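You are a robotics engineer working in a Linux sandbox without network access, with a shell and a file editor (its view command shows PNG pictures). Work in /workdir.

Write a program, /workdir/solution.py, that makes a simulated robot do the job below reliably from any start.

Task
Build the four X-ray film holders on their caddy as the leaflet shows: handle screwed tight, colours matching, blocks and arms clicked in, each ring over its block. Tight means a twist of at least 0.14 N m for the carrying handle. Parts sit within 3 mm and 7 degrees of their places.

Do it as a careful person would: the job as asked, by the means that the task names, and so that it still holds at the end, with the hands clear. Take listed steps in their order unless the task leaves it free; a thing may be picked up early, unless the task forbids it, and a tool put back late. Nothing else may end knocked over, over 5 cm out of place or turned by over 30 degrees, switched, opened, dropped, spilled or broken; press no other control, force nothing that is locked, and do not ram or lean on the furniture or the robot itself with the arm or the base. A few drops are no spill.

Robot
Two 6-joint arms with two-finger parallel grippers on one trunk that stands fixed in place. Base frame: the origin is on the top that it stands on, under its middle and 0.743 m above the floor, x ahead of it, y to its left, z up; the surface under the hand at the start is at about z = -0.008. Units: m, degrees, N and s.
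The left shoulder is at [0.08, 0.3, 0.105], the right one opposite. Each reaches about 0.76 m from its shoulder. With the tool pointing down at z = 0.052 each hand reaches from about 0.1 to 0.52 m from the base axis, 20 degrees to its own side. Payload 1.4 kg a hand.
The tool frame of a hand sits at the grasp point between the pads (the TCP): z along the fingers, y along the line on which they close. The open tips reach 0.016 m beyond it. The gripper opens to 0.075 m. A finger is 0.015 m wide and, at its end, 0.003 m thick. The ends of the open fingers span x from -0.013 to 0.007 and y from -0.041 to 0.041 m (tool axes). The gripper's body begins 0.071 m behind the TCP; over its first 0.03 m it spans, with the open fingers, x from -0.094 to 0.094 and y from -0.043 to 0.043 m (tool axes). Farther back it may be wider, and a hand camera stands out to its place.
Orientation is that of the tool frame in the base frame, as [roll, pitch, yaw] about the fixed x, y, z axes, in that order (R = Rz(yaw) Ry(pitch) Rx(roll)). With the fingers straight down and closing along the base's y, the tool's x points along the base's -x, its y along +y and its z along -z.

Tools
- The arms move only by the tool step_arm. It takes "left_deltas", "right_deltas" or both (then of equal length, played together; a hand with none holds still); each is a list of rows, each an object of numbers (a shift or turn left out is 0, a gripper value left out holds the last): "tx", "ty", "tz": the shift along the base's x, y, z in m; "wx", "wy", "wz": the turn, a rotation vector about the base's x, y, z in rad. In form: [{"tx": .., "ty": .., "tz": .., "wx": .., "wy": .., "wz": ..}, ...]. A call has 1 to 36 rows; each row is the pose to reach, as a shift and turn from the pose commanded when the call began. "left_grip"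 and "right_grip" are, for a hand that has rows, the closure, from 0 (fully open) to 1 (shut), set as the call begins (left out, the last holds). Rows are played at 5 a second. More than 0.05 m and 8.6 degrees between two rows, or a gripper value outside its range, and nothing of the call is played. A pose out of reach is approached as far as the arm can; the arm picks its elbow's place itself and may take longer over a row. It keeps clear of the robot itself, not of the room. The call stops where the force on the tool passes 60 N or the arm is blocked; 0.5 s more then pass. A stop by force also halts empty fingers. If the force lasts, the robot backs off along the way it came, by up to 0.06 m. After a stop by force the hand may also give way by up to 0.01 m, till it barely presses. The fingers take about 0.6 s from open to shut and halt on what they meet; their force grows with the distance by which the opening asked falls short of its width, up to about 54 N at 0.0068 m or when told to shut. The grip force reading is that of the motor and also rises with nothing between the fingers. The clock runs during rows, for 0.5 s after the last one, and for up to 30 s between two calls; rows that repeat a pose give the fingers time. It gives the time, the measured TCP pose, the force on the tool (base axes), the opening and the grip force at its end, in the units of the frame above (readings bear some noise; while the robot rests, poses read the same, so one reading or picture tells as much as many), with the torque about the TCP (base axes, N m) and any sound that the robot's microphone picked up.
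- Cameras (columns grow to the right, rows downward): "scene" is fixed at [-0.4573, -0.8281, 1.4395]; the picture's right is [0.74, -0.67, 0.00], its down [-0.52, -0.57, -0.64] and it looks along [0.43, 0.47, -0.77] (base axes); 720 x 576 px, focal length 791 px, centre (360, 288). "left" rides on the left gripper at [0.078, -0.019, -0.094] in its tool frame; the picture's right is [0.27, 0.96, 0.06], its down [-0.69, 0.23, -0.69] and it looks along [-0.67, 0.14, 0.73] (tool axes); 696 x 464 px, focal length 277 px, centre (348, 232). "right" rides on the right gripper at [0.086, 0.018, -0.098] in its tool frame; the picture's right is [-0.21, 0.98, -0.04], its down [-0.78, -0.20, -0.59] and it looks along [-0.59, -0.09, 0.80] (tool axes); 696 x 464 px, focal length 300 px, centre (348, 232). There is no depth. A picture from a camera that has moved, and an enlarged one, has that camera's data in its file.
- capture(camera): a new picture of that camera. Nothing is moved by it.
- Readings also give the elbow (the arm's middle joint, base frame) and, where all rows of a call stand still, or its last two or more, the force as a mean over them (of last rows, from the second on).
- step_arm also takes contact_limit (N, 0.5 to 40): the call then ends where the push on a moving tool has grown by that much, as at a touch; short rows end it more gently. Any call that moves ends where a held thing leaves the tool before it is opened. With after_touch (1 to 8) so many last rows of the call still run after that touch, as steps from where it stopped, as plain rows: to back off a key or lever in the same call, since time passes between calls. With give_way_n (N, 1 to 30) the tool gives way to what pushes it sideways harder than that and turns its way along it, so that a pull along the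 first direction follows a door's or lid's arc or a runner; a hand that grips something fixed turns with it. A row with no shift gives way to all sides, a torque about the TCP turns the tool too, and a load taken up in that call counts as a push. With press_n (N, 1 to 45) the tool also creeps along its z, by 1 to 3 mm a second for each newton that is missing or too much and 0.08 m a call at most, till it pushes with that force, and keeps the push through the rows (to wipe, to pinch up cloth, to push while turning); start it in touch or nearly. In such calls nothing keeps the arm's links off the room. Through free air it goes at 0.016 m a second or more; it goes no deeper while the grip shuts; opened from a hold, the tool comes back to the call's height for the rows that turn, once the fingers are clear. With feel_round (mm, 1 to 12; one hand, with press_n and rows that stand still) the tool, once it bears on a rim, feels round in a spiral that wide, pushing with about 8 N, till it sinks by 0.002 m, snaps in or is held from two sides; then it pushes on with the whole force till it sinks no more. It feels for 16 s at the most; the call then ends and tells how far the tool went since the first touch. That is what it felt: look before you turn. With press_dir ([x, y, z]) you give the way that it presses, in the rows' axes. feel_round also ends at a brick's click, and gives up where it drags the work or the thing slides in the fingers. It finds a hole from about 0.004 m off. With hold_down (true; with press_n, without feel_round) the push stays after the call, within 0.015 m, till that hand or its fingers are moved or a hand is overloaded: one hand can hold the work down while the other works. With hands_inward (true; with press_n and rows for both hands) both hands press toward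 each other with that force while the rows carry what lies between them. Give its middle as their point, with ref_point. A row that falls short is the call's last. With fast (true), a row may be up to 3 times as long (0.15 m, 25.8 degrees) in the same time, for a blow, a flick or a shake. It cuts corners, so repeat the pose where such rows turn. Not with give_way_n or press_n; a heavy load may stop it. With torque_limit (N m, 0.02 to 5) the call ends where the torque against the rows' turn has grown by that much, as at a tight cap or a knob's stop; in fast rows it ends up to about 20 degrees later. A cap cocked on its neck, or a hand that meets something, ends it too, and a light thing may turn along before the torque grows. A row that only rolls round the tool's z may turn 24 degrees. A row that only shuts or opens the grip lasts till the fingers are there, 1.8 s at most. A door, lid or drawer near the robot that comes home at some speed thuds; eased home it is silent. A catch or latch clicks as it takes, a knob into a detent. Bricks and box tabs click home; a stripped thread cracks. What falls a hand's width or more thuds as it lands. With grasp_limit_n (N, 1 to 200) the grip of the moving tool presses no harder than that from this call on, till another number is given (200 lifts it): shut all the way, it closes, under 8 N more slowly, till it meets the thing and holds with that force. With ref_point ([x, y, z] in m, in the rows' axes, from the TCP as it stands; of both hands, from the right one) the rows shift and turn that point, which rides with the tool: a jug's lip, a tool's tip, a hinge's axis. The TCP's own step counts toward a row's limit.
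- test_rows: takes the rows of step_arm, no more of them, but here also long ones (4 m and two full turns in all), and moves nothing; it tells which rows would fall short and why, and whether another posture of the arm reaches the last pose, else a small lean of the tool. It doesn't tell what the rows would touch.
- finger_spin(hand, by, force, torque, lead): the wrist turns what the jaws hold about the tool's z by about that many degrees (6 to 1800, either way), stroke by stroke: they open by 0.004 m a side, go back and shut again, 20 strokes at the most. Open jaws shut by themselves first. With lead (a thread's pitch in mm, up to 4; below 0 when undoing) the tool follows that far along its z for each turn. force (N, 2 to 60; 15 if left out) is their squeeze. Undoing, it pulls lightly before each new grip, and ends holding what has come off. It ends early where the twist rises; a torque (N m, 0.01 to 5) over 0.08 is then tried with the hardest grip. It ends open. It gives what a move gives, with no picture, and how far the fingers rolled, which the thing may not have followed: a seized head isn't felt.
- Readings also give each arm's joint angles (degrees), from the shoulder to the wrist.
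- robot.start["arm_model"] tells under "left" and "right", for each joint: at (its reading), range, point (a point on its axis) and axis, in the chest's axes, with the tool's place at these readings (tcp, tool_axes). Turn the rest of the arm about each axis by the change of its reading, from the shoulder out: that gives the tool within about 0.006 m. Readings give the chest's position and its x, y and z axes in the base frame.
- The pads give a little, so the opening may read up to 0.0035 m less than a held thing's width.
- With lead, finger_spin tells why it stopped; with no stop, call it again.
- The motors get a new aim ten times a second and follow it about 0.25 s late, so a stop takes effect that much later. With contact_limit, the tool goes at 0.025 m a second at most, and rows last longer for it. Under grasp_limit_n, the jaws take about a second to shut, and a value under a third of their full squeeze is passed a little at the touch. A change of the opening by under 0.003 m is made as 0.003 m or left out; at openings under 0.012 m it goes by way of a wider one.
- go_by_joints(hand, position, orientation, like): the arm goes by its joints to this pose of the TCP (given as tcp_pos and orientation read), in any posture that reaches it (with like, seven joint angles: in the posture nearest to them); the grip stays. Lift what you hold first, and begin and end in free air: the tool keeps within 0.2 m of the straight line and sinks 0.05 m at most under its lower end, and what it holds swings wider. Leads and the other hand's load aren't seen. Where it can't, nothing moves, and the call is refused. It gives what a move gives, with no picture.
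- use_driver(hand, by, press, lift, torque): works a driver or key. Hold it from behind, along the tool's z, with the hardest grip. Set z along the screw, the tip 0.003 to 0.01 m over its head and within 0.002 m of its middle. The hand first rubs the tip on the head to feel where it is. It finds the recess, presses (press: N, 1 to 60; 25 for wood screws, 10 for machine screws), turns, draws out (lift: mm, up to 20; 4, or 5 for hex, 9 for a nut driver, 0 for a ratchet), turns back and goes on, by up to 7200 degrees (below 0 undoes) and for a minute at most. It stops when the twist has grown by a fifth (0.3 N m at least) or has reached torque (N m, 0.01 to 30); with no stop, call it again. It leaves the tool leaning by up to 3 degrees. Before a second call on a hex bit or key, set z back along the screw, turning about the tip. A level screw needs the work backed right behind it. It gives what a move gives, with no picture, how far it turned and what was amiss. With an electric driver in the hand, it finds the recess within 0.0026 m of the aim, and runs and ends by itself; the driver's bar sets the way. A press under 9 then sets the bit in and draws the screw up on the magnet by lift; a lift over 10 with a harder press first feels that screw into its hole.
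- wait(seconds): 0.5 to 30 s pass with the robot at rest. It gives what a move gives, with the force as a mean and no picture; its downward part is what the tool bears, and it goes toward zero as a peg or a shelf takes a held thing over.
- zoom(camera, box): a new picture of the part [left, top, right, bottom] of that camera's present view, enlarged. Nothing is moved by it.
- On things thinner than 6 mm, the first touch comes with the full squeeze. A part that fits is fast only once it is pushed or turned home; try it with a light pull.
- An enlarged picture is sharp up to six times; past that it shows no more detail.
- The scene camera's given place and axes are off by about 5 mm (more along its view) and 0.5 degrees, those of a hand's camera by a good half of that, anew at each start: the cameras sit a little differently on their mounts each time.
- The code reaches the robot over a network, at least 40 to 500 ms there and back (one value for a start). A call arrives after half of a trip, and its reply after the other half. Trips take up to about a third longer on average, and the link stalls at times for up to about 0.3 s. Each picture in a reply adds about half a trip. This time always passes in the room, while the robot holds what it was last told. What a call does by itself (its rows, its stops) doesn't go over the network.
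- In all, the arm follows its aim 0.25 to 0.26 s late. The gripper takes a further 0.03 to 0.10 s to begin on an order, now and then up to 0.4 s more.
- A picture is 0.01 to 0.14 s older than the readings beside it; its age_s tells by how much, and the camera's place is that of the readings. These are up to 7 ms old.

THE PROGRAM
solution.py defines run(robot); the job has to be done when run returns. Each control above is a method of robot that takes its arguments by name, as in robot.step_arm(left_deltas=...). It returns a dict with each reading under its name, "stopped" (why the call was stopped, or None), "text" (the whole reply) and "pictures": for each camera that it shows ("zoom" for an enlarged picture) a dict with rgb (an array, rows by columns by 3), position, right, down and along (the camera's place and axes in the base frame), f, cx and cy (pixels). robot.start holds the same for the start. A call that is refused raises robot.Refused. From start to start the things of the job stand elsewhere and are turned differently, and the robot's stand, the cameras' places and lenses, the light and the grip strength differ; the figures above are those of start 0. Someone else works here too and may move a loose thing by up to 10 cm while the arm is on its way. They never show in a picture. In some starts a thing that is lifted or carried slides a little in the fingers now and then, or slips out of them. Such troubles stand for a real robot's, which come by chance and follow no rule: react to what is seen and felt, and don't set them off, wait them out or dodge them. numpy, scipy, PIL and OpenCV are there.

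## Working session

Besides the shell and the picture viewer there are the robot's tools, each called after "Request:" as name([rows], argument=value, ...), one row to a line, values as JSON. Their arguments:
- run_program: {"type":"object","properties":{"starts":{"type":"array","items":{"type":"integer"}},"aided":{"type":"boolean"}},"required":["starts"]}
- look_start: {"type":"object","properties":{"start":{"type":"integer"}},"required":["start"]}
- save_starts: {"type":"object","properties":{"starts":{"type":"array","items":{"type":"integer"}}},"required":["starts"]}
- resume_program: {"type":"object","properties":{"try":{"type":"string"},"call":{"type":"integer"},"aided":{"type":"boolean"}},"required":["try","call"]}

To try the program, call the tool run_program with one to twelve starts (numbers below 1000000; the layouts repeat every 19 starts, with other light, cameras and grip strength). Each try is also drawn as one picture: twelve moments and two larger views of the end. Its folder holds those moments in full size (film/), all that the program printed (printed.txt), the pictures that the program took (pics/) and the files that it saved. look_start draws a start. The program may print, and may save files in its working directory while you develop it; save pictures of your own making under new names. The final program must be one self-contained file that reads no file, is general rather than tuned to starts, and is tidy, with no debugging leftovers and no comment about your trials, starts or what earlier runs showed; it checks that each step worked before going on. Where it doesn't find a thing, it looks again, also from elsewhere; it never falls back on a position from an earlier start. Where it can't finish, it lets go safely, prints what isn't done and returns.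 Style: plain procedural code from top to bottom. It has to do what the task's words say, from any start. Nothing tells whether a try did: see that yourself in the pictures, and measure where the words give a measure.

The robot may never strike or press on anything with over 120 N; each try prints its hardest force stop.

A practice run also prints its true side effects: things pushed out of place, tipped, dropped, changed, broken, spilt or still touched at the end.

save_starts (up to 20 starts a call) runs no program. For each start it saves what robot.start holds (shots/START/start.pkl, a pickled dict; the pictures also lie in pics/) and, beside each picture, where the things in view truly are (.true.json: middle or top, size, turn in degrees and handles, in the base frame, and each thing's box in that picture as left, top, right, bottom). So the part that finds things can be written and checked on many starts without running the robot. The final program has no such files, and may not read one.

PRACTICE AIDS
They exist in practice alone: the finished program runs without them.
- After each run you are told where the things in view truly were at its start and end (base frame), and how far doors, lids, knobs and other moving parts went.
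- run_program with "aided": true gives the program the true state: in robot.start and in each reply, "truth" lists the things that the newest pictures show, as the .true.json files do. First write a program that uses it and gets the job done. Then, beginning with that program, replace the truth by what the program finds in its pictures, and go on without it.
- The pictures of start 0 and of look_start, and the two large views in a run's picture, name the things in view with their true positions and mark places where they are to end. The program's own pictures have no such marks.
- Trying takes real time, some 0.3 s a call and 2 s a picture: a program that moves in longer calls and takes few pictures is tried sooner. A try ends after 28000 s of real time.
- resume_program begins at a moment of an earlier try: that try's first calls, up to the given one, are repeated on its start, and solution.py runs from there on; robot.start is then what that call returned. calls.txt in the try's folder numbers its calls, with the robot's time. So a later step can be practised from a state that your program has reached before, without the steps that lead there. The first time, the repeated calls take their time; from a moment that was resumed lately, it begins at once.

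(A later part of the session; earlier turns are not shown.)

```bash
cd /workdir/dev; cat src/60_look.py src/65_calib.py src/70_find.py
```

```text
# ---------------------------------------------------------------- looking

def camera_pose(shot):
    axes = np.array([shot["right"], shot["down"], shot["along"]]).T
    return pose(shot["position"], Rotation.from_matrix(axes).as_matrix())


def lens(hand, q=None):
    """The hand camera's wide view, without a picture."""
    return dict(S[hand]["lens"], camera=forward(hand, S[hand]["q"] if q is None else q) @ S[hand]["mount"])


def photograph(hand, points=None, margin=0.0):
    """A picture from a hand camera, enlarged round the points if some are given."""
    view, enlargement = lens(hand), 1
    if points is not None:
        pixels, depth = project(view, points)
        rim = margin * view["f"] / np.median(depth)
        low, high = np.clip([pixels.min(0) - rim, pixels.max(0) + rim], 0, view["size"])
        enlargement = min((view["size"] / (high - low + 1)).min(), 6)
    if enlargement < 1.15:
        return prepared(listen(S["robot"].capture(camera=hand))["pictures"][hand], view["camera"])
    span = view["size"] / enlargement
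    corner = np.clip((low + high - span) / 2, 0, view["size"] - span)
    frame = [int(round(v)) for v in np.r_[corner, corner + span]]
    return prepared(listen(S["robot"].zoom(camera=hand, box=frame))["pictures"]["zoom"], view["camera"])


def screens_for(hand, skip=(), q=None, swell=1.5 * MM):
    """Everything that may hide a thing from a hand's camera."""
    frames = link_frames(hand, S[hand]["q"] if q is None else q)
    screens = [(body, T, swell) for body, T in standing(tuple(skip) + ("table", "board", "unknown", "leaflet"))]
    screens += [(body, T, 0.0) for body, T in arm_bulk(OTHER[hand]) + [(LINK_BULK[1], frames[1])]]
    screens.append((shape(finger_solids(S[hand]["opening"] / MM), 1.0, 1.0), frames[6], 1.2 * MM))
    held = S[hand]["held"]
    if held and held["name"] not in skip:
        screens.append((held["body"], frames[6] @ held["in_hand"], 1.0 * MM))
    return screens


def viewpoints(hand, target, distances, slopes, count=4000):
    """Reachable postures whose camera has the target in the free half of its picture."""
    view = dict(S[hand]["lens"], camera=pose())
    rays = sight_line(view, DICE.uniform([0.35, 0.18], [0.65, 0.32], (count, 2)) * view["size"])
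    aim = Rotation.from_rotvec(unit(np.cross(rays, Z)) * np.arccos(rays[:, 2:])).as_matrix()
    heading, roll = DICE.uniform(-np.pi, np.pi, (2, count))
    cameras = (pose(target) @ turn(Z, heading) @ turn(Y, (90 + DICE.uniform(*slopes, count)) * DEG)
               @ turn(Z, roll) @ pose(-DICE.uniform(*distances, (count, 1)) * Z, aim))
    q, room = postures(hand, cameras @ inv(S[hand]["mount"]))
    return q[room > 3 * DEG]


def take_turn(hand):
    park(OTHER[hand])


def go_to_first(hand, candidates):
    """Goes to the first of the postures that has room round it and a way to it."""
    roomy = candidates[clearance(hand, candidates, moving_balls(hand), in_the_way(hand)) > TRAVEL_GAP]
    for q in roomy[:4]:
        try:
            travel(hand, q)
            return True
        except Setback as setback:
            print(setback)
    return False


def go_and_see(hand, target, distances, slopes):
    take_turn(hand)
    q = viewpoints(hand, target, distances, slopes)
    return go_to_first(hand, q[np.argsort(effort(q, S[hand]["q"]))])


def nearer_hand(point):
    return min(HANDS, key=lambda hand: norm(point - S[hand]["base"][:3, 3]))


def colour_mask(picture, colour):
    purity = colour_of(picture["layers"], HUES[colour])[1]
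    return (purity > np.clip(np.percentile(purity[::8, ::8], 80) + 0.14, 0.2, 0.34)).astype(np.uint8)


def coloured_points(body, count):
    """Points on a body's coloured solids, and their colours."""
    index = np.flatnonzero(np.isin(body["tones"][body["owner"]], list(HUES)))
    index = np.random.default_rng(0).permutation(index)[:count]
    return body["at"][index], body["tones"][body["owner"][index]]


def distances_from(mask):
    return cv2.distanceTransform(1 - mask, cv2.DIST_L2, 3)


def off_colour(picture, distances, points, colours, T, limit):
    """For each pose, how far the points lie from patches of their colours, on average."""
    pixels, depth = project(picture, place(T, points))
    inside = in_frame(picture, pixels)
    column, row = np.clip(pixels + 0.5, 0, picture["size"] - 1).astype(int).transpose(2, 0, 1)
    far = np.zeros(depth.shape)
    for colour, image in distances.items():
        far[:, colours == colour] = image[row[:, colours == colour], column[:, colours == colour]]
    return np.where(inside, np.minimum(far * depth / picture["f"], limit), 0.7 * limit).mean(1)


def annealed(cost, T, spread, rounds=8):
    """The pose of least cost near T, by ever narrower random tries."""
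    for k in range(rounds):
        tries = np.r_[[T], nudged(T, DICE.normal(size=(400, 6)) * spread * 0.68 ** k)]
        T = tries[cost(tries).argmin()]
    return T


def search_caddy(picture, T, span, swing):
    """The pose within span and swing of T that puts the caddy's pockets on their colours."""
    points, colours = coloured_points(S["things"]["caddy"]["body"], 64)
    distances = {colour: distances_from(colour_mask(picture, colour)) for colour in HUES}
    steps = np.arange(-span, span + MM, 0.012)
    grid = np.array(list(itertools.product(steps, steps, [0], [0], [0], np.arange(-swing, swing + DEG, 10 * DEG))))
    tries = nudged(T, grid)
    T = tries[off_colour(picture, distances, points, colours, tries, 0.025).argmin()]
    return annealed(lambda tries: off_colour(picture, distances, points, colours, tries, 0.012), T,
                    [0.008, 0.008, 0.01, 0.03, 0.03, 0.06])


# ---------------------------------------------------------------- calibration

# Rows: nudge of the arm's foot, nudge of the camera, joint offsets, joint give per metre of lever.
ARM_USUAL = np.array([[0, 0, -MM, 0, -0.85 * DEG, 0], [0] * 6, [0, 0, 0.5 * DEG, 0, 0, 0],
                      np.array([0, -1.6, 0.2, -3, -3, 0]) * DEG])
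ARM_DOUBT = np.array([[10 * MM, 3 * MM, 2 * MM, 0.3 * DEG, 0.5 * DEG, 0], [2 * MM, 2 * MM, 4 * MM] + [0.3 * DEG] * 3,
                      np.array([0.6, 0.4, 0.5, 2.5, 1.2, 2]) * DEG, np.array([0, 0.5, 0.8, 1.1, 2, 0.5]) * DEG])
USUAL_SCALE, SCALE_DOUBT = 0.97, 0.04


def whitening(information, shift, swing):
    """The matrix that turns a pose's error into independent errors of size one."""
    spread = np.linalg.inv(information + np.eye(6)) + np.diag(np.repeat([shift, swing], 3) ** 2)
    return np.linalg.inv(np.linalg.cholesky(spread))


def set_arm_errors(hand, values):
    foot, camera, offsets, give = ARM_USUAL + ARM_DOUBT * values.reshape(4, 6)
    arm = S[hand]
    arm.update(base=nudged(arm["nominal base"], foot), mount=nudged(arm["nominal mount"], camera),
               offsets=offsets, give=give)


def set_up_arm(hand, start):
    """Reads the arm's build, and finds its fingers in the first picture."""
    model, shot = start["arm_model"][hand], start["pictures"][hand]
    foot = pose(np.add(start["chest position"], [*model["point"][0][:2], model["point"][1][2]]))
    limits = np.sort(angles_of(hand, np.array(model["range"]).T), 0)
    useful = np.array([[-125, -180, -62, -180, -75, -180], [125, 180, 180, 180, 75, 180]]) * DEG
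    S[hand] = {"nominal base": foot, "base": foot, "limits": np.clip(limits, *useful), "held": None,
               "ends": limits + [[0.3 * DEG], [-0.3 * DEG]], "heading": np.zeros(6), "adrift": True}
    motors = read_joints(hand, start)
    picture = prepared(shot, inv(pose_as_read(hand, motors)) @ camera_pose(shot))
    fingers = shape(finger_solids(start[hand + "_opening"] / MM), 1.0)
    fits = [fit([(picture, [])], fingers, pose(shift * MM), 5 * MM, [3 * MM] * 3 + [0.003] * 3, pose())
            for shift in np.array([(0, 0, 0), (3, 0, 3), (-3, 0, -3), (0, 4, 0), (0, -4, 0)])]
    T, share, information = max(fits, key=lambda found: found[1])
    S[hand].update({"nominal mount": picture["camera"], "command": motors,
                    "lens": {key: picture[key] for key in ("f", "centre", "size")},
                    "fingers seen": (inv(picture["camera"]) @ T, whitening(information * (share > 0.85), 0.4 * MM, 0.1))})
    set_arm_errors(hand, np.zeros(24))


def sighting(hand, picture, T, information):
    arm = S[hand]
    return dict(hand=hand, motors=arm["motors"] - BACKLASH * arm["heading"], scale=S["scale"],
                seen=inv(picture["camera"]) @ T, weights=whitening(information, 0.35 * MM, 0.07 * DEG))


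def calibrate(sightings, caddy):
    """Sets both arms' errors so that all sightings agree. Returns the caddy's pose, the kit's scale and the worst misfit."""
    def caddy_and_scale(values):
        return nudged(caddy, np.r_[values[48:51], 0, 0, values[51]]), USUAL_SCALE + SCALE_DOUBT * values[52]

    def misfits(values):
        T, scale = caddy_and_scale(values)
        rows = [values]
        for hand, errors in zip(HANDS, values[:48].reshape(2, 24)):
            set_arm_errors(hand, errors)
            seen, weights = S[hand]["fingers seen"]
            rows.append(weights @ offset(S[hand]["mount"] @ seen, pose()))
            own = [s for s in sightings if s["hand"] == hand]
            if own:
                motors, seen, weights, scales = (np.array([s[k] for s in own]) for k in ("motors", "seen", "weights", "scale"))
                seen[:, :3, 3] *= scale / scales[:, None]
                found = forward(hand, motors + slip(hand, motors)) @ S[hand]["mount"] @ seen
                rows.append(np.einsum("nij,nj->ni", weights, offset(found, T)).ravel())
        return np.concatenate(rows)

    values = least_squares(misfits, np.zeros(53), method="lm", xtol=1e-5).x
    worst = np.abs(misfits(values)).max()
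    return (*caddy_and_scale(values), worst)


# ---------------------------------------------------------------- finding the parts

LOOSE_DOUBT = [10 * MM] * 3 + [0.25] * 3


def resting_turns(body):
    """The ways in which a body can lie on a flat top."""
    weights = [ConvexHull(c).volume * (3 if tone == "steel" else 1) for c, tone in zip(body["corners"], body["tones"])]
    middle = np.average([c.mean(0) for c in body["corners"]], axis=0, weights=weights)
    faces = ConvexHull(body["points"]).equations
    downs = []
    for face in faces:
        foot = middle - face[:3] * (face[:3] @ middle + face[3])
        if (faces[:, :3] @ foot + faces[:, 3]).max() < 0.1 * MM and all(face[:3] @ d < 0.99 for d in downs):
            downs.append(face[:3])
    return np.array([pose(R=Rotation.align_vectors([-Z], [d])[0].as_matrix()) for d in downs])


def spun(turns, step):
    return (turn(Z, np.arange(0, 360, step) * DEG)[:, None] @ turns).reshape(-1, 4, 4)


def any_turn(part):
    return np.r_[part["turns"], pose(R=Rotation.from_quat(DICE.normal(size=(4000, 4))).as_matrix())]


def unexplained(picture, colour):
    """The pixels of a colour that no known thing accounts for."""
    mask = colour_mask(picture, colour)
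    known = np.zeros_like(mask)
    for body, T in standing() + [(h["body"], tool_pose(k) @ h["in_hand"]) for k in HANDS for h in [S[k]["held"]] if h]:
        for corners in (c for c, tone in zip(body["corners"], body["tones"]) if tone == colour):
            pixels, depth = project(picture, place(T, corners))
            if depth.min() > 0.02:
                hull = cv2.convexHull(pixels.round().astype(np.int32))
                cv2.fillConvexPoly(known, hull, 1)
                cv2.polylines(known, [hull], True, 1, int(3 + 4 * MM * picture["f"] / depth.min()))
    return mask & (1 - known)


def patches(mask):
    contours = cv2.findContours(mask, cv2.RETR_CCOMP, cv2.CHAIN_APPROX_NONE)
    return [c[:, 0].astype(float) for c, family in zip(contours[0], contours[1][0] if contours[0] else [])
            if family[3] < 0 and cv2.contourArea(c) > 30]


def guesses(picture, mask, contour, part, turns, count=8):
    """The likeliest poses of a part that shows as a patch, and how far each is off the patch."""
    body, eye = part["body"], picture["camera"][:3, 3]
    points, colours = coloured_points(body, 130)
    anchor = body["corners"][0] if part["kind"] == "arm" else body["points"]
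    middle = (contour.min(0) + contour.max(0)) / 2
    ray = sight_line(picture, middle)
    floor = floor_under(np.array([eye + ray * (0.01 - eye[2]) / ray[2]]))[0]
    centre = place(turns, anchor.mean(0))
    height = floor + centre[:, 2] - place(turns, body["points"])[..., 2].min(1)
    aim = np.tile(middle, (len(turns), 1))
    for _ in range(2):
        rays = sight_line(picture, aim)
        T = pose(eye + rays * ((height - eye[2]) / rays[:, 2])[:, None] - centre) @ turns
        pixels = project(picture, place(T, anchor))[0]
        aim += middle - (pixels.min(1) + pixels.max(1)) / 2
    cost = off_colour(picture, {part["colour"]: distances_from(mask)}, points, colours, T, 6 * MM)
    short = np.argsort(cost)[:500]
    T, cost = T[short], cost[short]
    pixels, depth = project(picture, place(T, points))
    rim = contour[::len(contour) // 32 + 1]
    squares = (pixels ** 2).sum(-1)[..., None] - 2 * pixels @ rim.T + (rim ** 2).sum(1)
    cost += np.minimum(np.sqrt(squares.min(1).clip(0)) * depth.mean() / picture["f"], 8 * MM).mean(1)
    chosen = []
    for i in np.argsort(cost)[:40 * count]:
        if len(chosen) < count and (not chosen or norm(offset(T[chosen], T[i])[:, 3:]).min() > 25 * DEG):
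            chosen.append(i)
    return T[chosen], cost[chosen]


def likeness(views, body, T, usually_shown=0.7):
    """How well the views bear out a pose: the share of the outline found, lessened where much of it is hidden."""
    found = seen = whole = 0
    for picture, screens in views:
        edges = edge_profiles(picture, body, T, screens, MM)
        if edges:
            weight = edge_errors(edges, T, max(1.5, 0.4 * MM / edges["grain"]))[1][~edges["crease"]]
            wide = dict(picture, centre=picture["centre"] + 1e4, size=picture["size"] + 2e4)
            shown, full = (len(outline(*args, 5000)[0]) for args in ((picture, body, T, screens), (wide, body, T, [])))
            found, seen, whole = found + shown * (weight > 0.15).mean(), seen + shown, max(whole, full)
    return found / max(seen, usually_shown * whole, 1)


def hover_of(body, T):
    """How far a body is above the table, the board or the caddy."""
    points = place(T, body["points"])
    shifts = np.array([X, -X, Y, -Y]) * 5 * MM
    return (points[:, 2] - np.min([floor_under(points + shift) for shift in shifts], 0)).min()


def best_fit(views, body, starts, reach, doubt=LOOSE_DOUBT, usually_shown=0.7):
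    """The best pose fitted from several starts, its likeness, and that of the best different pose."""
    def tried(T, reach, prior):
        T = fit(views, body, T, reach, doubt, prior)[0]
        return likeness(views, body, T, usually_shown) * (hover_of(body, T) > -7 * MM), T, prior

    results = [tried(T, reach, T) for T in starts]
    for _ in range(10):
        score, T, prior = max(results, key=lambda result: result[0])
        if not 0.35 < score < 0.9:
            break
        shaken = nudged(T, DICE.normal(size=6) * np.minimum(doubt, [1.5 * MM] * 3 + [0.07] * 3))
        results.append(tried(shaken, DICE.choice([2.4, 4]) * MM, prior))
    score, T, _ = max(results, key=lambda result: result[0])
    return T, score, max([0] + [other for other, pose, _ in results if norm(offset(pose, T)[3:]) > 20 * DEG])


def missing_parts():
    return [t for t in S["things"].values() if "kind" in t and t["T"] is None and all(S[hand]["held"] is not t for hand in HANDS)]


def recognise(hand, wide, thorough=False):
    """Looks closely at each unexplained patch of colour that may be a missing part."""
    eye = wide["camera"][:3, 3]
    leaflet = S["things"]["leaflet"]
    for colour in {part.get("colour") for part in missing_parts()} & set(HUES):
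        mask = unexplained(wide, colour)
        for contour in sorted(patches(mask), key=len, reverse=True):
            ray = sight_line(wide, contour.mean(0))
            spot = eye + ray * (0.01 - eye[2]) / min(ray[2], -0.01)
            span = np.ptp(contour, axis=0).max() * project(wide, spot)[1] / wide["f"]
            if (ray[2] > -0.4 or norm(spot - eye) > 0.5 or not 0.012 < span < 0.2
                    or hidden(eye, spot[None], [(leaflet["body"], leaflet["T"], 0.0)])[0]):
                continue
            wanted = [part for part in missing_parts() if part.get("colour") == colour]
            options = [(part, *guesses(wide, mask, contour, part, any_turn(part) if thorough else part["turns"])) for part in wanted]
            for part, starts, costs in sorted(options, key=lambda option: option[2][0]):
                if costs[0] < 4.5 * MM:
                    close = photograph(hand, place(starts[costs < costs[0] + 0.7 * MM], part["body"]["points"]).reshape(-1, 3), 8 * MM)
                    views = [(close, screens_for(hand))] + part.get("glimpse", [])
                    T, score, rival = best_fit(views, part["body"], starts, 5 * MM)
                    part["glimpse"] = views[:1] if score > 0.7 else []
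                    if score > 0.78 and 1 - rival > 0.04 + 1.5 * (1 - score):
                        part.update(T=T, glimpse=[])
                        break


def edge_field(picture, screens):
    """At each pixel that the gripper leaves free, the doubled direction across the edges near it."""
    gx, gy = (cv2.Sobel(picture["layers"][..., 3], cv2.CV_32F, *order, scale=0.25) for order in ((1, 0), (0, 1)))
    field = cv2.merge([gx * gx - gy * gy, 2 * gx * gy]) / (gx * gx + gy * gy + 12)[..., None]
    grid = np.stack(np.meshgrid(*(np.arange(4, size, 8) for size in picture["size"])), -1)
    eye = picture["camera"][:3, 3]
    covered = hidden(eye, eye + 0.16 * sight_line(picture, grid.reshape(-1, 2)), screens).reshape(grid.shape[:2])
    covered = cv2.resize(cv2.dilate(covered.astype(np.float32), None), tuple(picture["size"]))
    return cv2.GaussianBlur(field, (0, 0), 1.5) * (1 - covered[..., None])


def handle_evidence(picture, field, T):
    """For each pose, how much the picture's edges follow the sides of the handle."""
    profile = np.array([(2, 11), (22, 5), (42, 5), (62, 5), (82, 5), (118, 14), (123, 14), (129, 14)])
    heights, radii = profile.T * S["scale"] * MM
    middle = place(T, 0.06 * Z)
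    near = np.flatnonzero(in_frame(picture, project(picture, middle)[0]) & (norm(middle - picture["camera"][:3, 3]) < 0.4))
    pixels, depth = project(picture, place(T[near], np.outer(heights, Z)))
    across = unit((pixels[:, -1:] - pixels[:, :1])[..., ::-1] * [1, -1] + 1e-9)
    doubled = np.stack([across[..., 0] ** 2 - across[..., 1] ** 2, 2 * across[..., 0] * across[..., 1]], -1)
    sides = []
    for side in (1, -1):
        at = pixels + side * across * (radii * picture["f"] / depth)[..., None]
        column, row = np.clip(at + 0.5, 0, picture["size"] - 1).astype(int).transpose(2, 0, 1)
        sides.append((field[row, column] * doubled).sum(-1) * in_frame(picture, at))
    evidence = np.zeros(len(T))
    evidence[near] = (np.minimum(*sides) + np.mean(sides, 0)).mean(1).clip(0) ** 2
    return evidence


def find_handle(views, spots, turns):
    """Searches the views for the handle at the spots and in each of the turns, then looks closely at the likeliest places."""
    part = S["things"]["handle"]
    body, fields, starts = part["body"], [edge_field(*view) for view in views], []
    for R in turns:
        low = place(R, body["points"])[:, 2].min()
        T = pose(np.c_[spots[:, :2] - place(R, body["middle"])[:2], floor_under(spots) - low]) @ R
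        evidence = sum(handle_evidence(picture, field, T) for (picture, _), field in zip(views, fields))
        for _ in range(8):
            best = evidence.argmax()
            starts.append((evidence[best], T[best]))
            evidence[norm(spots - spots[best]) < 0.012] = 0
    starts, doubt = [T for _, T in sorted(starts, key=lambda start: -start[0])[:16]], [6 * MM] * 3 + [0.08] * 3
    for _ in range(2):
        T, score, _ = best_fit(views, body, starts, 4 * MM, doubt)
        hand = nearer_hand(T[:3, 3])
        if score < 0.45 or not go_and_see(hand, place(T, body["middle"]), (0.2, 0.3), (40, 65)):
            return
        views.append((photograph(hand, place(T, body["points"]), 10 * MM), screens_for(hand)))
        T, score, _ = best_fit(views[::-1], body, [T], 4 * MM, doubt)
        if min(score, likeness(views[-1:], body, T)) > 0.62:
            part["T"] = T
            return


def table_spots(step):
    return np.array(list(itertools.product(np.arange(0.0, 0.68, step), np.arange(-0.6, 0.62, step), [0.01])))


def covers(hand, q, spots):
    """For each posture, the spots that its camera sees well."""
    view = lens(hand, q)
    pixels = project(view, spots)[0] / view["size"]
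    rays = spots - view["camera"][:, None, :3, 3]
    free = (pixels[..., 1] < 0.38 + 0.9 * (np.abs(pixels[..., 0] - 0.5) - 0.2).clip(0)) & (pixels[..., 1] > 0.08)
    return free & (np.abs(pixels[..., 0] - 0.5) < 0.44) & (norm(rays) < 0.42) & (rays[..., 2] < -0.55 * norm(rays))


def survey(hand, spots, interest, most, views, thorough=False):
    """Looks from up to so many places at the spots of most interest, until nothing is missing."""
    take_turn(hand)
    for _ in range(most):
        if not missing_parts():
            return
        own = interest * (norm(spots - S[hand]["base"][:3, 3]) < norm(spots - S[OTHER[hand]]["base"][:3, 3]) + 0.15)
        targets = spots[DICE.choice(len(spots), 6000, p=own / own.sum())]
        q = viewpoints(hand, targets, (0.2, 0.36), (45, 90), len(targets))
        q = q[clearance(hand, q, moving_balls(hand), in_the_way(hand)) > TRAVEL_GAP][:300]
        if go_to_first(hand, q[np.argsort(-(covers(hand, q, spots) @ own) / (8 + effort(q, S[hand]["q"])))]):
            wide = photograph(hand)
            recognise(hand, wide, thorough)
            views.append((wide, screens_for(hand)))
            interest[covers(hand, S[hand]["q"][None], spots)[0]] *= 0.2
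```

```bash
cd /workdir/dev; cat src/75_start.py src/80_plan.py src/85_touch.py
```

```text
# ---------------------------------------------------------------- taking stock

def keep_above(height):
    """Keeps the arms above a height for as long as it isn't known what stands on the table."""
    add_thing("unknown", bulk(((-2000, 2000), (-2000, 2000), (-300, 0))), None if height is None else pose(height * Z))


def set_up(robot):
    S.update(robot=robot, things={}, scale=USUAL_SCALE, clicked=False)
    for hand in HANDS:
        set_up_arm(hand, robot.start)
        foot = bulk(((-50, 50), (-110, 110), (-20, 8)), ((-52, 52), (-55, 55), (0, 155)))
        add_thing(hand + " foot", foot, pose(S[hand]["base"][:3, 3] * [1, 1, 0]))
    read_arms(robot.start)
    add_thing("mast", bulk(((-54, 54), (-54, 54), (-20, 65)), ((-200, 32), (-32, 32), (0, 700))), pose())
    add_thing("table", bulk(((-2000, 2000), (-2000, 2000), (-300, 0))), pose())
    add_thing("leaflet", bulk(((0, 200), (-290, 290), (-10, 315))), pose([0.46, 0.03, 0]) @ turn(Y, 30 * DEG))
    add_thing("caddy", shape(caddy_solids(), S["scale"]), None, lost=False)
    keep_above(0.145)
    for hand in HANDS:
        play(hand, paced(hand, [S[hand]["q"] - [0, 0.2, 0.1, 0, 0, 0]], 0.035))
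    for hand in HANDS:
        park(hand)


def sight_caddy(hand, guess, span, views):
    """Finds the caddy in the hand's camera. Returns the sighting and the pose, or None."""
    body, wide = S["things"]["caddy"]["body"], photograph(hand)
    screens, doubt = screens_for(hand, ["caddy"]), [0.03] * 3 + [0.2] * 3
    T, share, _ = fit([(wide, screens)], body, search_caddy(wide, guess, span, 30 * DEG), 8 * MM, doubt)
    if share < 0.6:
        return None
    close = photograph(hand, place(T, body["points"]), 4 * MM)
    T, share, information = fit([(close, screens)], body, T, 3 * MM, doubt)
    if share < 0.8:
        return None
    seen = sighting(hand, close, T, information)
    views.append((wide, seen))
    return seen, T


def calibrate_on_caddy(sightings, views, count, distances):
    """Adds sightings of the caddy from postures as different as can be, and calibrates the arms on them."""
    caddy = S["things"]["caddy"]
    for hand in sorted(HANDS, key=lambda h: -effort(S[h]["q"], resting_posture(h))):
        take_turn(hand)
        been = [s["motors"] for s in sightings if s["hand"] == hand]
        for attempt in range(count + 8):
            if sum(s["hand"] == hand for s in sightings) >= count:
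                break
            sure = caddy["T"] is not None and attempt < count + 2
            guess = caddy["T"] if sure else pose([0.33, 0.05, 0.015] + attempt * 0.01 * DICE.normal(size=3) * [1, 2, 0])
            q = viewpoints(hand, guess[:3, 3], distances if sure else (0.3, 0.38), (40, 90), 8000)
            novelty = np.min([effort(q, other) for other in been], 0) if been else 0
            if not go_to_first(hand, q[np.argsort(0.15 * effort(q, S[hand]["q"]) - novelty)]):
                continue
            been.append(S[hand]["q"])
            found = sight_caddy(hand, guess, 0.11 if sure else 0.2, views)
            if found:
                level = pose(found[1][:3, 3]) @ turn(Z, np.arctan2(found[1][1, 0], found[1][0, 0]))
                sightings.append(found[0])
                caddy["T"], S["scale"], misfit = calibrate(sightings, level)
                if misfit > 8:
                    del sightings[:-1]
                    caddy["T"], S["scale"], _ = calibrate(sightings, level)
                caddy["body"] = shape(caddy_solids(), S["scale"])
                read_arms(S["reply"])
    if len(sightings) < 2 * count:
        raise Setback("the caddy was not seen well enough")


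def recalled(wide, seen):
    """An earlier picture as a view, with its camera's place as it is known now."""
    hand = seen["hand"]
    q = seen["motors"] + slip(hand, seen["motors"])
    return dict(wide, camera=lens(hand, q)["camera"]), screens_for(hand, q=q)


def on_caddy(x, y, z):
    return S["things"]["caddy"]["T"] @ pose(np.array([x, y, z]) * S["scale"] * MM)


def lay_out_board(views):
    """Places the table, the board with its stands and the leaflet, going by the caddy."""
    scale = S["scale"]
    board = shape([("unseen", box((-150, 150), (-400, 400), (-BOARD_THICK, 0))),
                   ("unseen", np.r_[np.subtract(PIN_AT, BOARD_AT), 0] + square(0, 2.5, (0, 12)))], scale, 1.0)
    add_thing("board", board, on_caddy(*BOARD_AT, -CADDY_THICK))
    S["things"]["table"]["T"] = on_caddy(0, 0, -CADDY_THICK - BOARD_THICK)
    for k, (x, y) in enumerate(STANDS_AT):
        T = on_caddy(x, y, STAND_HIGH - CADDY_THICK) @ turn(Z, np.sign(y) * 90 * DEG)
        add_thing("stand %d" % k, shape(stand_solids(), scale), T)
    sheet = shape([("white", box((0, 1), (-206, 206), (0, 298)))], 1.0)
    guess = on_caddy(*BOARD_AT, -CADDY_THICK) @ pose([0.162, 0, -0.003]) @ turn(Y, 30 * DEG)
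    doubt = [0.01, 0.05, 0.001, 0.001, 0.01, 0.03]
    T, share, _ = max((fit(views, sheet, guess @ pose(y * Y), 0.02, doubt, guess) for y in (-0.03, 0, 0.03)), key=lambda f: f[1])
    half, front = (214, -3) if share > 0.6 else (255, -12)
    add_thing("leaflet", bulk(((front, 200), (-half, half), (-10, 310))), T if share > 0.6 else guess)


def make_parts():
    """Builds the parts' bodies at the kit's scale, keeping what is known of their places."""
    makers = {"block": block_solids, "arm": arm_solids, "ring": ring_solids}
    for name in ORDER:
        colour, _, kind = name.rpartition(" ")
        solids = makers[kind](colour) if colour else handle_solids()
        body = shape(solids, S["scale"])
        lying = resting_turns(body) if colour else turn(X, np.array([0, 89, 180]) * DEG)
        leaning = turn(X, np.array([0, 75, 105, -75, -105] if kind == "arm" else []) * DEG)
        part = add_thing(name, body, S["things"].get(name, {}).get("T"), kind=kind, colour=colour, solids=solids,
                         lying=lying, turns=spun(np.r_[lying, leaning], 6), fast=False, mounted=False, failures=[])
        part["grasps"] = make_grasps(part)


def take_stock():
    """Calibrates the arms and finds the caddy, the board and all parts."""
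    sightings, pictures = [], []
    calibrate_on_caddy(sightings, pictures, 3, (0.24, 0.36))
    views = [recalled(*picture) for picture in pictures]
    lay_out_board(views)
    make_parts()
    spots = table_spots(0.03)
    interest = np.exp(-norm((spots - S["things"]["board"]["T"][:3, 3]) / [0.3, 0.55, 1]) ** 4)
    for most in (4, 3, 4):
        for hand in sorted(HANDS, key=lambda h: -effort(S[h]["q"], resting_posture(h))):
            if S["things"]["handle"]["T"] is None:
                find_handle(views, table_spots(0.004), [pose()])
            if missing_parts():
                survey(hand, spots, interest, most, views)
    keep_above(0.145 if S["things"]["handle"]["T"] is None else 0.05)
    calibrate_on_caddy(sightings, pictures, 5, (0.17, 0.3))
    lay_out_board([recalled(*picture) for picture in pictures] + views[6:])
    make_parts()
    keep_above(None)


# ---------------------------------------------------------------- planning the grasps

SPARE = 4.5 * MM        # between each open finger and the part
HOVER = 24 * MM
REGRASP_COST = 2.0
LEAN_IN_STAND = 6 * DEG
ENTRY = {"handle": STUD_HIGH, "block": 4.8, "arm": PEG, "ring": ROD_TOP - COLLAR_TOP}
PINCHES = ((0.5, 3, 0), (1.5, 7, 0.1), (4, 9.5, 0.4), (-2, 9.5, 0.4))       # x and z on the pads, and a cost
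KNOB, KNOB_PINCH = 124, np.array([-2, 0, -3])
HAND_CORNERS = np.c_[np.array([(7, 0, 12), (-4, 0, 12), (-93, 0, -55), (95, 0, -95)]) * MM, np.ones(4)]


def seat_on_caddy(kind, colour):
    """Where a part belongs, in the caddy's frame and in mm."""
    if kind == "handle":
        return pose()
    T = pose([*POCKET_AT * CORNER[colour], 0]) @ turn(Z, CORNER[colour][1] * 90 * DEG)
    return T @ pose({"block": (0, 0, 0), "arm": (POST_OUT, 0, POST_TOP),
                     "ring": (POST_OUT + CRANK, 0, POST_TOP + COLLAR_TOP)}[kind])


def seat_of(part):
    T = seat_on_caddy(part["kind"], part["colour"])
    return on_caddy(*T[:3, 3]) @ pose(R=T[:3, :3])


def entry_of(part):
    """How far a part goes down from where it first meets its seat."""
    return ENTRY[part["kind"]] * S["scale"] * MM


def nose_of(part):
    """The point of a part that meets its seat first."""
    return -Z * (part["kind"] == "arm") * PEG * S["scale"] * MM


def grip_sites(kind, colour):
    """Where a part can be held: point, turn of the closing line from y, width, cost, further cost of mounting it so."""
    along_x, along_y, along_z = turn(Z, 90 * DEG), pose(), turn(X, 90 * DEG)
    if kind == "handle":
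        return [((0, 0, KNOB), turn(Z, heading * DEG), 28, 0, 0) for heading in range(0, 180, 15)]
    if kind == "block":
        x, y = BLOCK_FOOT[colour]
        return [((POST_OUT, 0, 24), along_y, 20, 0, 0), ((POST_OUT, 0, 24), along_x, 13, 0, 0),
                ((0, 0, 2), along_y, y, 0.6, np.inf), ((0, 0, 2), along_x, x, 0.6, np.inf),
                ((POST_OUT, 0, POST_TOP / 2), along_z, POST_TOP, 0.3, np.inf)]
    if kind == "arm":
        collar = (CRANK, 0, COLLAR_TOP - 2.5)
        return [((0, 0, 9), along_y, 16, 0, 0), ((0, 0, 13), along_x, 14, 0.1, 0), (collar, along_y, 11, 0.3, 0.3),
                (collar, along_x, 11, 0.3, 0), ((21, 0, 2.5), along_z, 5, 0.7, np.inf)]
    wall = [((31 * np.sin(a) - POST_OUT - CRANK, -31 * np.cos(a), 4), turn(Z, a), 6, 0.6, np.inf)
            for a in np.arange(-180, 1, 45) * DEG]
    return [((0, 0, 8), along_y, 13.8, 0, 0), ((0, 0, 12), along_x, 13.8, 0.3, 0)] + wall


def make_grasps(part):
    """All ways to hold a part: the tool's poses in its frame, the widths, and the two costs."""
    rows = [(pose(np.array(point) * S["scale"] * MM) @ closing @ turn(Z, flip * DEG) @ turn(Y, lean * DEG)
             @ pose([-x * MM, 0, -z * MM]), width * S["scale"] * MM, cost + loose, mounting)
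            for point, closing, width, cost, mounting in grip_sites(part["kind"], part["colour"])
            for flip in (0, 180) for lean in np.arange(0, 360, 7.5)
            for x, z, loose in ([(KNOB_PINCH[0], KNOB_PINCH[2], 0.0)] if part["kind"] == "handle" else PINCHES)]
    return [np.array(column) for column in zip(*rows)]


def squeeze_cost(gap, least, ample):
    return np.where(gap < least, np.inf, np.clip((ample - gap) / (ample - least), 0, 1) ** 2)


def crowding(hand, q, opening, part, poses):
    """The cost of the hand's nearness to other things, and to the part at its poses, over the steps of each way."""
    balls = tool_balls(hand, opening)
    tips = balls[:, 2] > -16 * MM
    obstacles = standing([part["name"]]) + arm_bulk(OTHER[hand], resting_posture(OTHER[hand]))
    T = forward(hand, q)
    tip_gap = gaps_to(obstacles, place(T.reshape(-1, 4, 4), balls[tips, :3]), balls[tips, 3])
    arm_gap = clearance(hand, q.reshape(-1, 6), balls[~tips], obstacles)
    own_gap = gaps_to([(part["body"], pose())], place((inv(poses) @ T).reshape(-1, 4, 4), balls[:, :3]), balls[:, 3])
    shut = hand_balls(hand, opening - 2 * SPARE + 3 * MM)
    pad_gap = gaps_to([(part["body"], pose())], place(inv(poses) @ T[0], shut[:, :3]), shut[:, 3])
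    cost = (squeeze_cost(tip_gap, 0.2 * MM, 2.5 * MM) + 1.5 * squeeze_cost(arm_gap, MM, 12 * MM)
            + squeeze_cost(own_gap, 0.5 * MM, 3 * MM))
    return np.where(pad_gap > 0, cost.reshape(q.shape[:2]).max(0), np.inf)


def hold_costs(part, poses, lifts, wanted=True):
    """For poses of a part, the cost of each hand holding it there by each grasp; inf where that was not found possible."""
    grasps, widths, costs, _ = part["grasps"]
    total = np.full((len(poses), len(HANDS), len(grasps)), np.inf)
    heights = np.einsum("nc,gck->ngk", poses[:, 2], grasps)
    likely = ((heights[..., 2] < -0.25) & (np.abs(heights[..., 1]) < 0.65)
              & ((heights @ HAND_CORNERS.T).min(-1) > S["things"]["table"]["T"][2, 3]))
    for h, hand in enumerate(HANDS):
        i, g = DICE.permutation(np.argwhere(likely & np.broadcast_to(wanted, total.shape)[:, h]))[:20000].T
        T = poses[i] @ grasps[g]
        rise = np.broadcast_to(lifts, len(poses))[i, None] * way_out(T)
        q, room = postures(hand, pose(np.multiply.outer([0, 0.4, 1], rise)) @ T)
        cost = costs[g] + squeeze_cost(room.min(0), 3 * DEG, 12 * DEG) + 0.4 * (1 + T[:, 2, 2]) + 3 * T[:, 2, 1] ** 2
        reached = np.flatnonzero(np.isfinite(cost))[:1500]
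        for width in np.unique(widths[g[reached]]):
            k = reached[widths[g[reached]] == width]
            total[i[k], h, g[k]] = cost[k] + crowding(hand, q[:, k], width + 2 * SPARE, part, poses[i[k]])
    return total


def blindness(part):
    """For each hand and grasp, the cost of how badly the camera sees the nose of the held part."""
    noses, costs = place(inv(part["grasps"][0]), nose_of(part)), []
    for hand in HANDS:
        view = dict(S[hand]["lens"], camera=S[hand]["mount"])
        pixels = project(view, noses)[0]
        fingers = [(shape(finger_solids(11), 1.0, 1.0), pose(), 0.0)]
        covered = hidden(view["camera"][:3, 3], noses, fingers) & (part["kind"] in ("arm", "handle"))
        costs.append(2 * np.minimum(squeeze_cost(np.minimum(pixels, view["size"] - pixels).min(1), 0, 50), 2) + covered)
    return np.array(costs) + part["grasps"][3]


def mounting_costs(part):
    seat = seat_of(part)
    costs = hold_costs(part, seat[None], entry_of(part) + HOVER)[0] + blindness(part)
    if part["kind"] == "block":
        costs += 2 * (1 + part["grasps"][0][:, 2, 2])
    if part["kind"] == "handle":
        turned = hold_costs(part, seat @ turn(Z, -np.arange(15, 181, 15) * DEG), entry_of(part), np.isfinite(costs))
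        costs += 8 / (1 + np.isfinite(turned).cumprod(0).sum(0))
    return costs


def on_floor(part, spots, turns):
    T = pose(spots - place(turns, part["body"]["middle"])) @ turns
    return raised(T, floor_under(spots) - place(T, part["body"]["points"])[..., 2].min(1))


def stops_for(part, count):
    """Free places to put a part down on its way: poses of release and of rest, costs, and the names of the stands."""
    board, body = S["things"]["board"]["T"], part["body"]
    spots = DICE.uniform([0.09, -0.4, 0], [0.48, 0.4, 0], (count, 3)) + board[1, 3] * Y
    spots[::3] = DICE.uniform([0.09, -0.15, 0], [0.25, 0.15, 0], spots[::3].shape)
    steady = [R for R in part["lying"] if part["kind"] != "arm" or abs(R[2, 1]) > 0.9]
    lying = DICE.choice(steady + [pose()] * len(steady) * (part["kind"] != "arm"), count)
    tips = DICE.choice({"block": [0, 12, 25], "ring": [0, 0, 0, 30, 60], "arm": [0, 0, 0, 30, 60], "handle": [0]}[part["kind"]], count)
    quarters, spins = turn(Z, DICE.integers(4, size=count) * 90 * DEG), turn(Z, DICE.uniform(0, 2 * np.pi, count))
    release = on_floor(part, spots, spins @ turn(X, tips * DEG) @ quarters @ lying)
    rest = on_floor(part, spots, spins @ quarters @ lying)
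    rim = spots[:, None] + 1.35 * (place(rest, body["points"]) - spots[:, None])
    level = np.ptp(floor_under(rim.reshape(-1, 3)).reshape(count, -1), axis=1) == 0
    level &= floor_under(spots) <= board[2, 3]
    balls = body_balls(body)
    free = gaps_to(standing([part["name"], "table", "board"]), place(rest, balls[:, :3]), balls[:, 3]) > (10 + tips / 4) * MM
    stops = [(a, b, tip / 30, "") for a, b, tip in zip(release[level & free], rest[level & free], tips[level & free])]
    for name in [name for name in S["things"] if name.startswith("stand") and part["kind"] == "arm"]:
        upright = S["things"][name]["T"] @ turn(Z, np.arange(4) * 90 * DEG)
        gaps = gaps_to(standing([part["name"], name, "table", "board"]), place(upright, balls[:, :3]), balls[:, 3])
        stops += 20 * [(T, T @ turn(Y, LEAN_IN_STAND), 0.5, name) for T in upright[gaps > 5 * MM]]
    return [np.array(column) for column in zip(*stops)]


def plan_move(part):
    """The hand, the grasp and the stop (None for the seat) of the first move on a part's best way to its seat."""
    first = hold_costs(part, part["T"][None], HOVER + entry_of(part) * (part["kind"] == "arm"))[0]
    onward = mounting_costs(part)
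    for hand, grasp in part["failures"]:
        first[HANDS.index(hand)] += 0.2 + np.exp(-(norm(offset(part["grasps"][0], grasp)[:, 3:]) / (20 * DEG)) ** 2)
    if np.isinf(first).all() or np.isinf(onward).all():
        raise Setback("the %s can't be held %s" % (part["name"], "where it lies" if np.isinf(first).all() else "at its seat"))
    targets = np.full(onward.shape, None)
    for stage in range(1, 6):
        if (first + onward).min() < first.min() + onward.min() + stage * (REGRASP_COST + 0.6):
            break
        release, rest, costs, stands = stops_for(part, 2000)
        lifts = HOVER + entry_of(part) * (stands != "")
        costs = costs + REGRASP_COST + (hold_costs(part, rest, lifts, np.isfinite(onward)) + onward).min((1, 2))
        useful = np.flatnonzero(np.isfinite(costs))
        for wanted in (np.isfinite(first), True) if len(useful) else ():
            puts = hold_costs(part, release[useful], lifts[useful], wanted) + costs[useful, None, None]
            puts[stands[useful] != ""] += blindness(part)
            for h, g in np.argwhere(puts.min(0) < onward):
                k = useful[puts[:, h, g].argmin()]
                onward[h, g], targets[h, g] = puts[:, h, g].min(), dict(release=release[k], rest=rest[k], stand=stands[k])
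            if (first + onward).min() < first.min() + onward.min() + (stage + 1) * (REGRASP_COST + 0.6):
                break
    if np.isinf(first + onward).all():
        raise Setback("no way was found to bring the %s to its seat" % part["name"])
    h, g = np.unravel_index((first + onward).argmin(), onward.shape)
    S["dev"] = (first[h, g], onward[h, g], first.min(), onward.min(), stage)
    return HANDS[h], part["grasps"][0][g], part["grasps"][1][g], targets[h, g]


def plan_release(hand, part):
    """The poses of release and of rest at the handiest free place for a part as it is held now."""
    held = dict(part, grasps=(inv(part["in_hand"])[None], np.array([part["width"] + 2 * MM]), np.zeros(1), None))
    release, rest, costs, stands = stops_for(part, 6000)
    costs = costs + hold_costs(held, release, HOVER)[:, HANDS.index(hand), 0] + np.where(stands != "", np.inf, 0)
    if np.isinf(costs).all():
        raise Setback("there is no place to put the %s down" % part["name"])
    return release[costs.argmin()], rest[costs.argmin()]


def plan_press(part):
    """The hand, the tool's pose in the part's frame and the fingers' edge for pressing on its top with shut fingers."""
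    top = np.array((POST_OUT, 0, POST_TOP) if part["kind"] == "block" else (0, 0, 16)) * S["scale"] * MM
    headings, leans = np.array(list(itertools.product(range(0, 360, 10), (-24, -16, -8, 8, 16, 24, 32)))).T * DEG
    edges = np.where(leans[:, None] > 0, FINGER[0, 2] - 1, FINGER[0, 1] + 1) * X * MM + FINGER[0, 0] * Z * MM
    poses = pose(top) @ turn(Z, headings) @ turn(Y, np.pi - leans) @ pose(-edges)
    shut = dict(part, grasps=(raised(poses, 5 * MM), np.full(len(poses), -2 * SPARE), np.abs(leans), None))
    costs = hold_costs(shut, part["T"][None], HOVER)[0]
    if np.isinf(costs).all():
        raise Setback("the %s can't be pressed" % part["name"])
    costs += [[0.5 * (effort(S[hand]["q"], resting_posture(hand)) < 0.4)] for hand in HANDS]
    h, k = np.unravel_index(costs.argmin(), costs.shape)
    return HANDS[h], poses[k], edges[k]


# ---------------------------------------------------------------- fine moves

RUN_UP = 18 * MM
EASING = (0.6, 1, 1, 0.7, 0.45, 0.3, 0.2, 0.1, 0)
SIDE_STEP = np.array([1.1, 0, 0, 0, 1.7, 1.7]) * DEG
DEAD_BAND = np.array([0.42, 0.2, 0.65, 0.55, 0.5, 0.35]) * DEG
STIFFNESS = np.array([80, 80, 80, 10, 10, 10])       # N m per radian


def reach(hand, T):
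    q, room = postures(hand, T)
    if room.min() < -2 * DEG:
        raise Setback("the %s arm can't reach that far" % hand)
    return q


def run_up(hand, goal):
    """A joint step up and aside from a posture, to the side with the most room."""
    J = jacobian(hand, goal)
    steps = SIDE_STEP * np.array(list(itertools.product((1, -1), [0], [0], [0], (1, -1), (1, -1))))
    sway = norm(steps @ J[:3].T)
    steps = steps + np.linalg.solve(J, [0, 0, RUN_UP, 0, 0, 0])
    gaps = clearance(hand, goal + steps, tool_balls(hand, S[hand]["opening"]), in_the_way(hand))
    fits = joint_room(hand, goal + steps - S[hand]["offsets"]) > 0
    return steps[np.argmax(np.minimum(gaps, 8 * MM) - 0.3 * sway + fits)]


def line_up(hand, T, point, tolerance, bias=None):
    """Comes down to a pose, with friction holding each joint on a known side, until a point of the tool is over its place."""
    goal = reach(hand, T)
    step = run_up(hand, goal)
    bias = np.zeros(6) if bias is None else bias
    for attempt in range(5):
        aim = goal + bias - DEAD_BAND * np.clip(step / DEG, -1, 1)
        play_in_air(hand, paced(hand, [aim + step], 0.012)[:-1] + [aim + share * step for share in EASING[1:]])
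        miss = place(tool_pose(hand), point) - place(T, point)
        print("   line", miss * 1000, (aim - S[hand]["q"]) / DEG, step / DEG)
        bias += (goal - S[hand]["q"]) / (1.4 + 0.5 * attempt)
        if norm(miss[:2]) < tolerance * (1 + attempt / 4):
            break


def shift(hand, vector, step=3 * MM):
    """Moves the command along a straight line."""
    shares = np.linspace(0, 1, int(norm(vector) / step) + 2)[1:]
    shares = np.r_[shares[:-1], 1 - shares[0] / 2, 1]
    if not play(hand, reach(hand, pose(np.outer(shares, vector)) @ forward(hand, commanded(hand)))):
        raise Setback("the %s arm did not get where it was sent" % hand)


def set_jaws(hand, opening, **options):
    return play(hand, [commanded(hand)] * 2, opening, **options)


def strain(hand, q, force, point):
    """How far the command has to lie from a posture for a point of the tool to push down with a force."""
    T = forward(hand, q)
    wrench = np.r_[-force * Z, np.cross(place(T, point) - T[:3, 3], -force * Z)]
    return jacobian(hand, q).T @ wrench / STIFFNESS


def push(hand, force, point, rows=6):
    """Pushes straight down on what the tool rests on."""
    aim = S[hand]["q"] + strain(hand, S[hand]["q"], force, point)
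    return play(hand, list(np.linspace(commanded(hand), aim, rows + 1)[1:]) + [aim])


def press_home(hand, point, forces=(12, 22, 30, 37, 43, 48)):
    """Pushes harder and harder until a click is heard. Tells whether it was."""
    start = S[hand]["q"]
    for force in forces:
        if S["clicked"] or norm((tool_pose(hand) - forward(hand, start))[:3, 3]) > 22 * MM or not push(hand, force, point):
            break
        print("   push", force, offset(tool_pose(hand), forward(hand, start)) * U6, S["reply"][hand + "_wrist_force"])
    play(hand, np.linspace(commanded(hand), start, 6)[1:])
    return S["clicked"]
```

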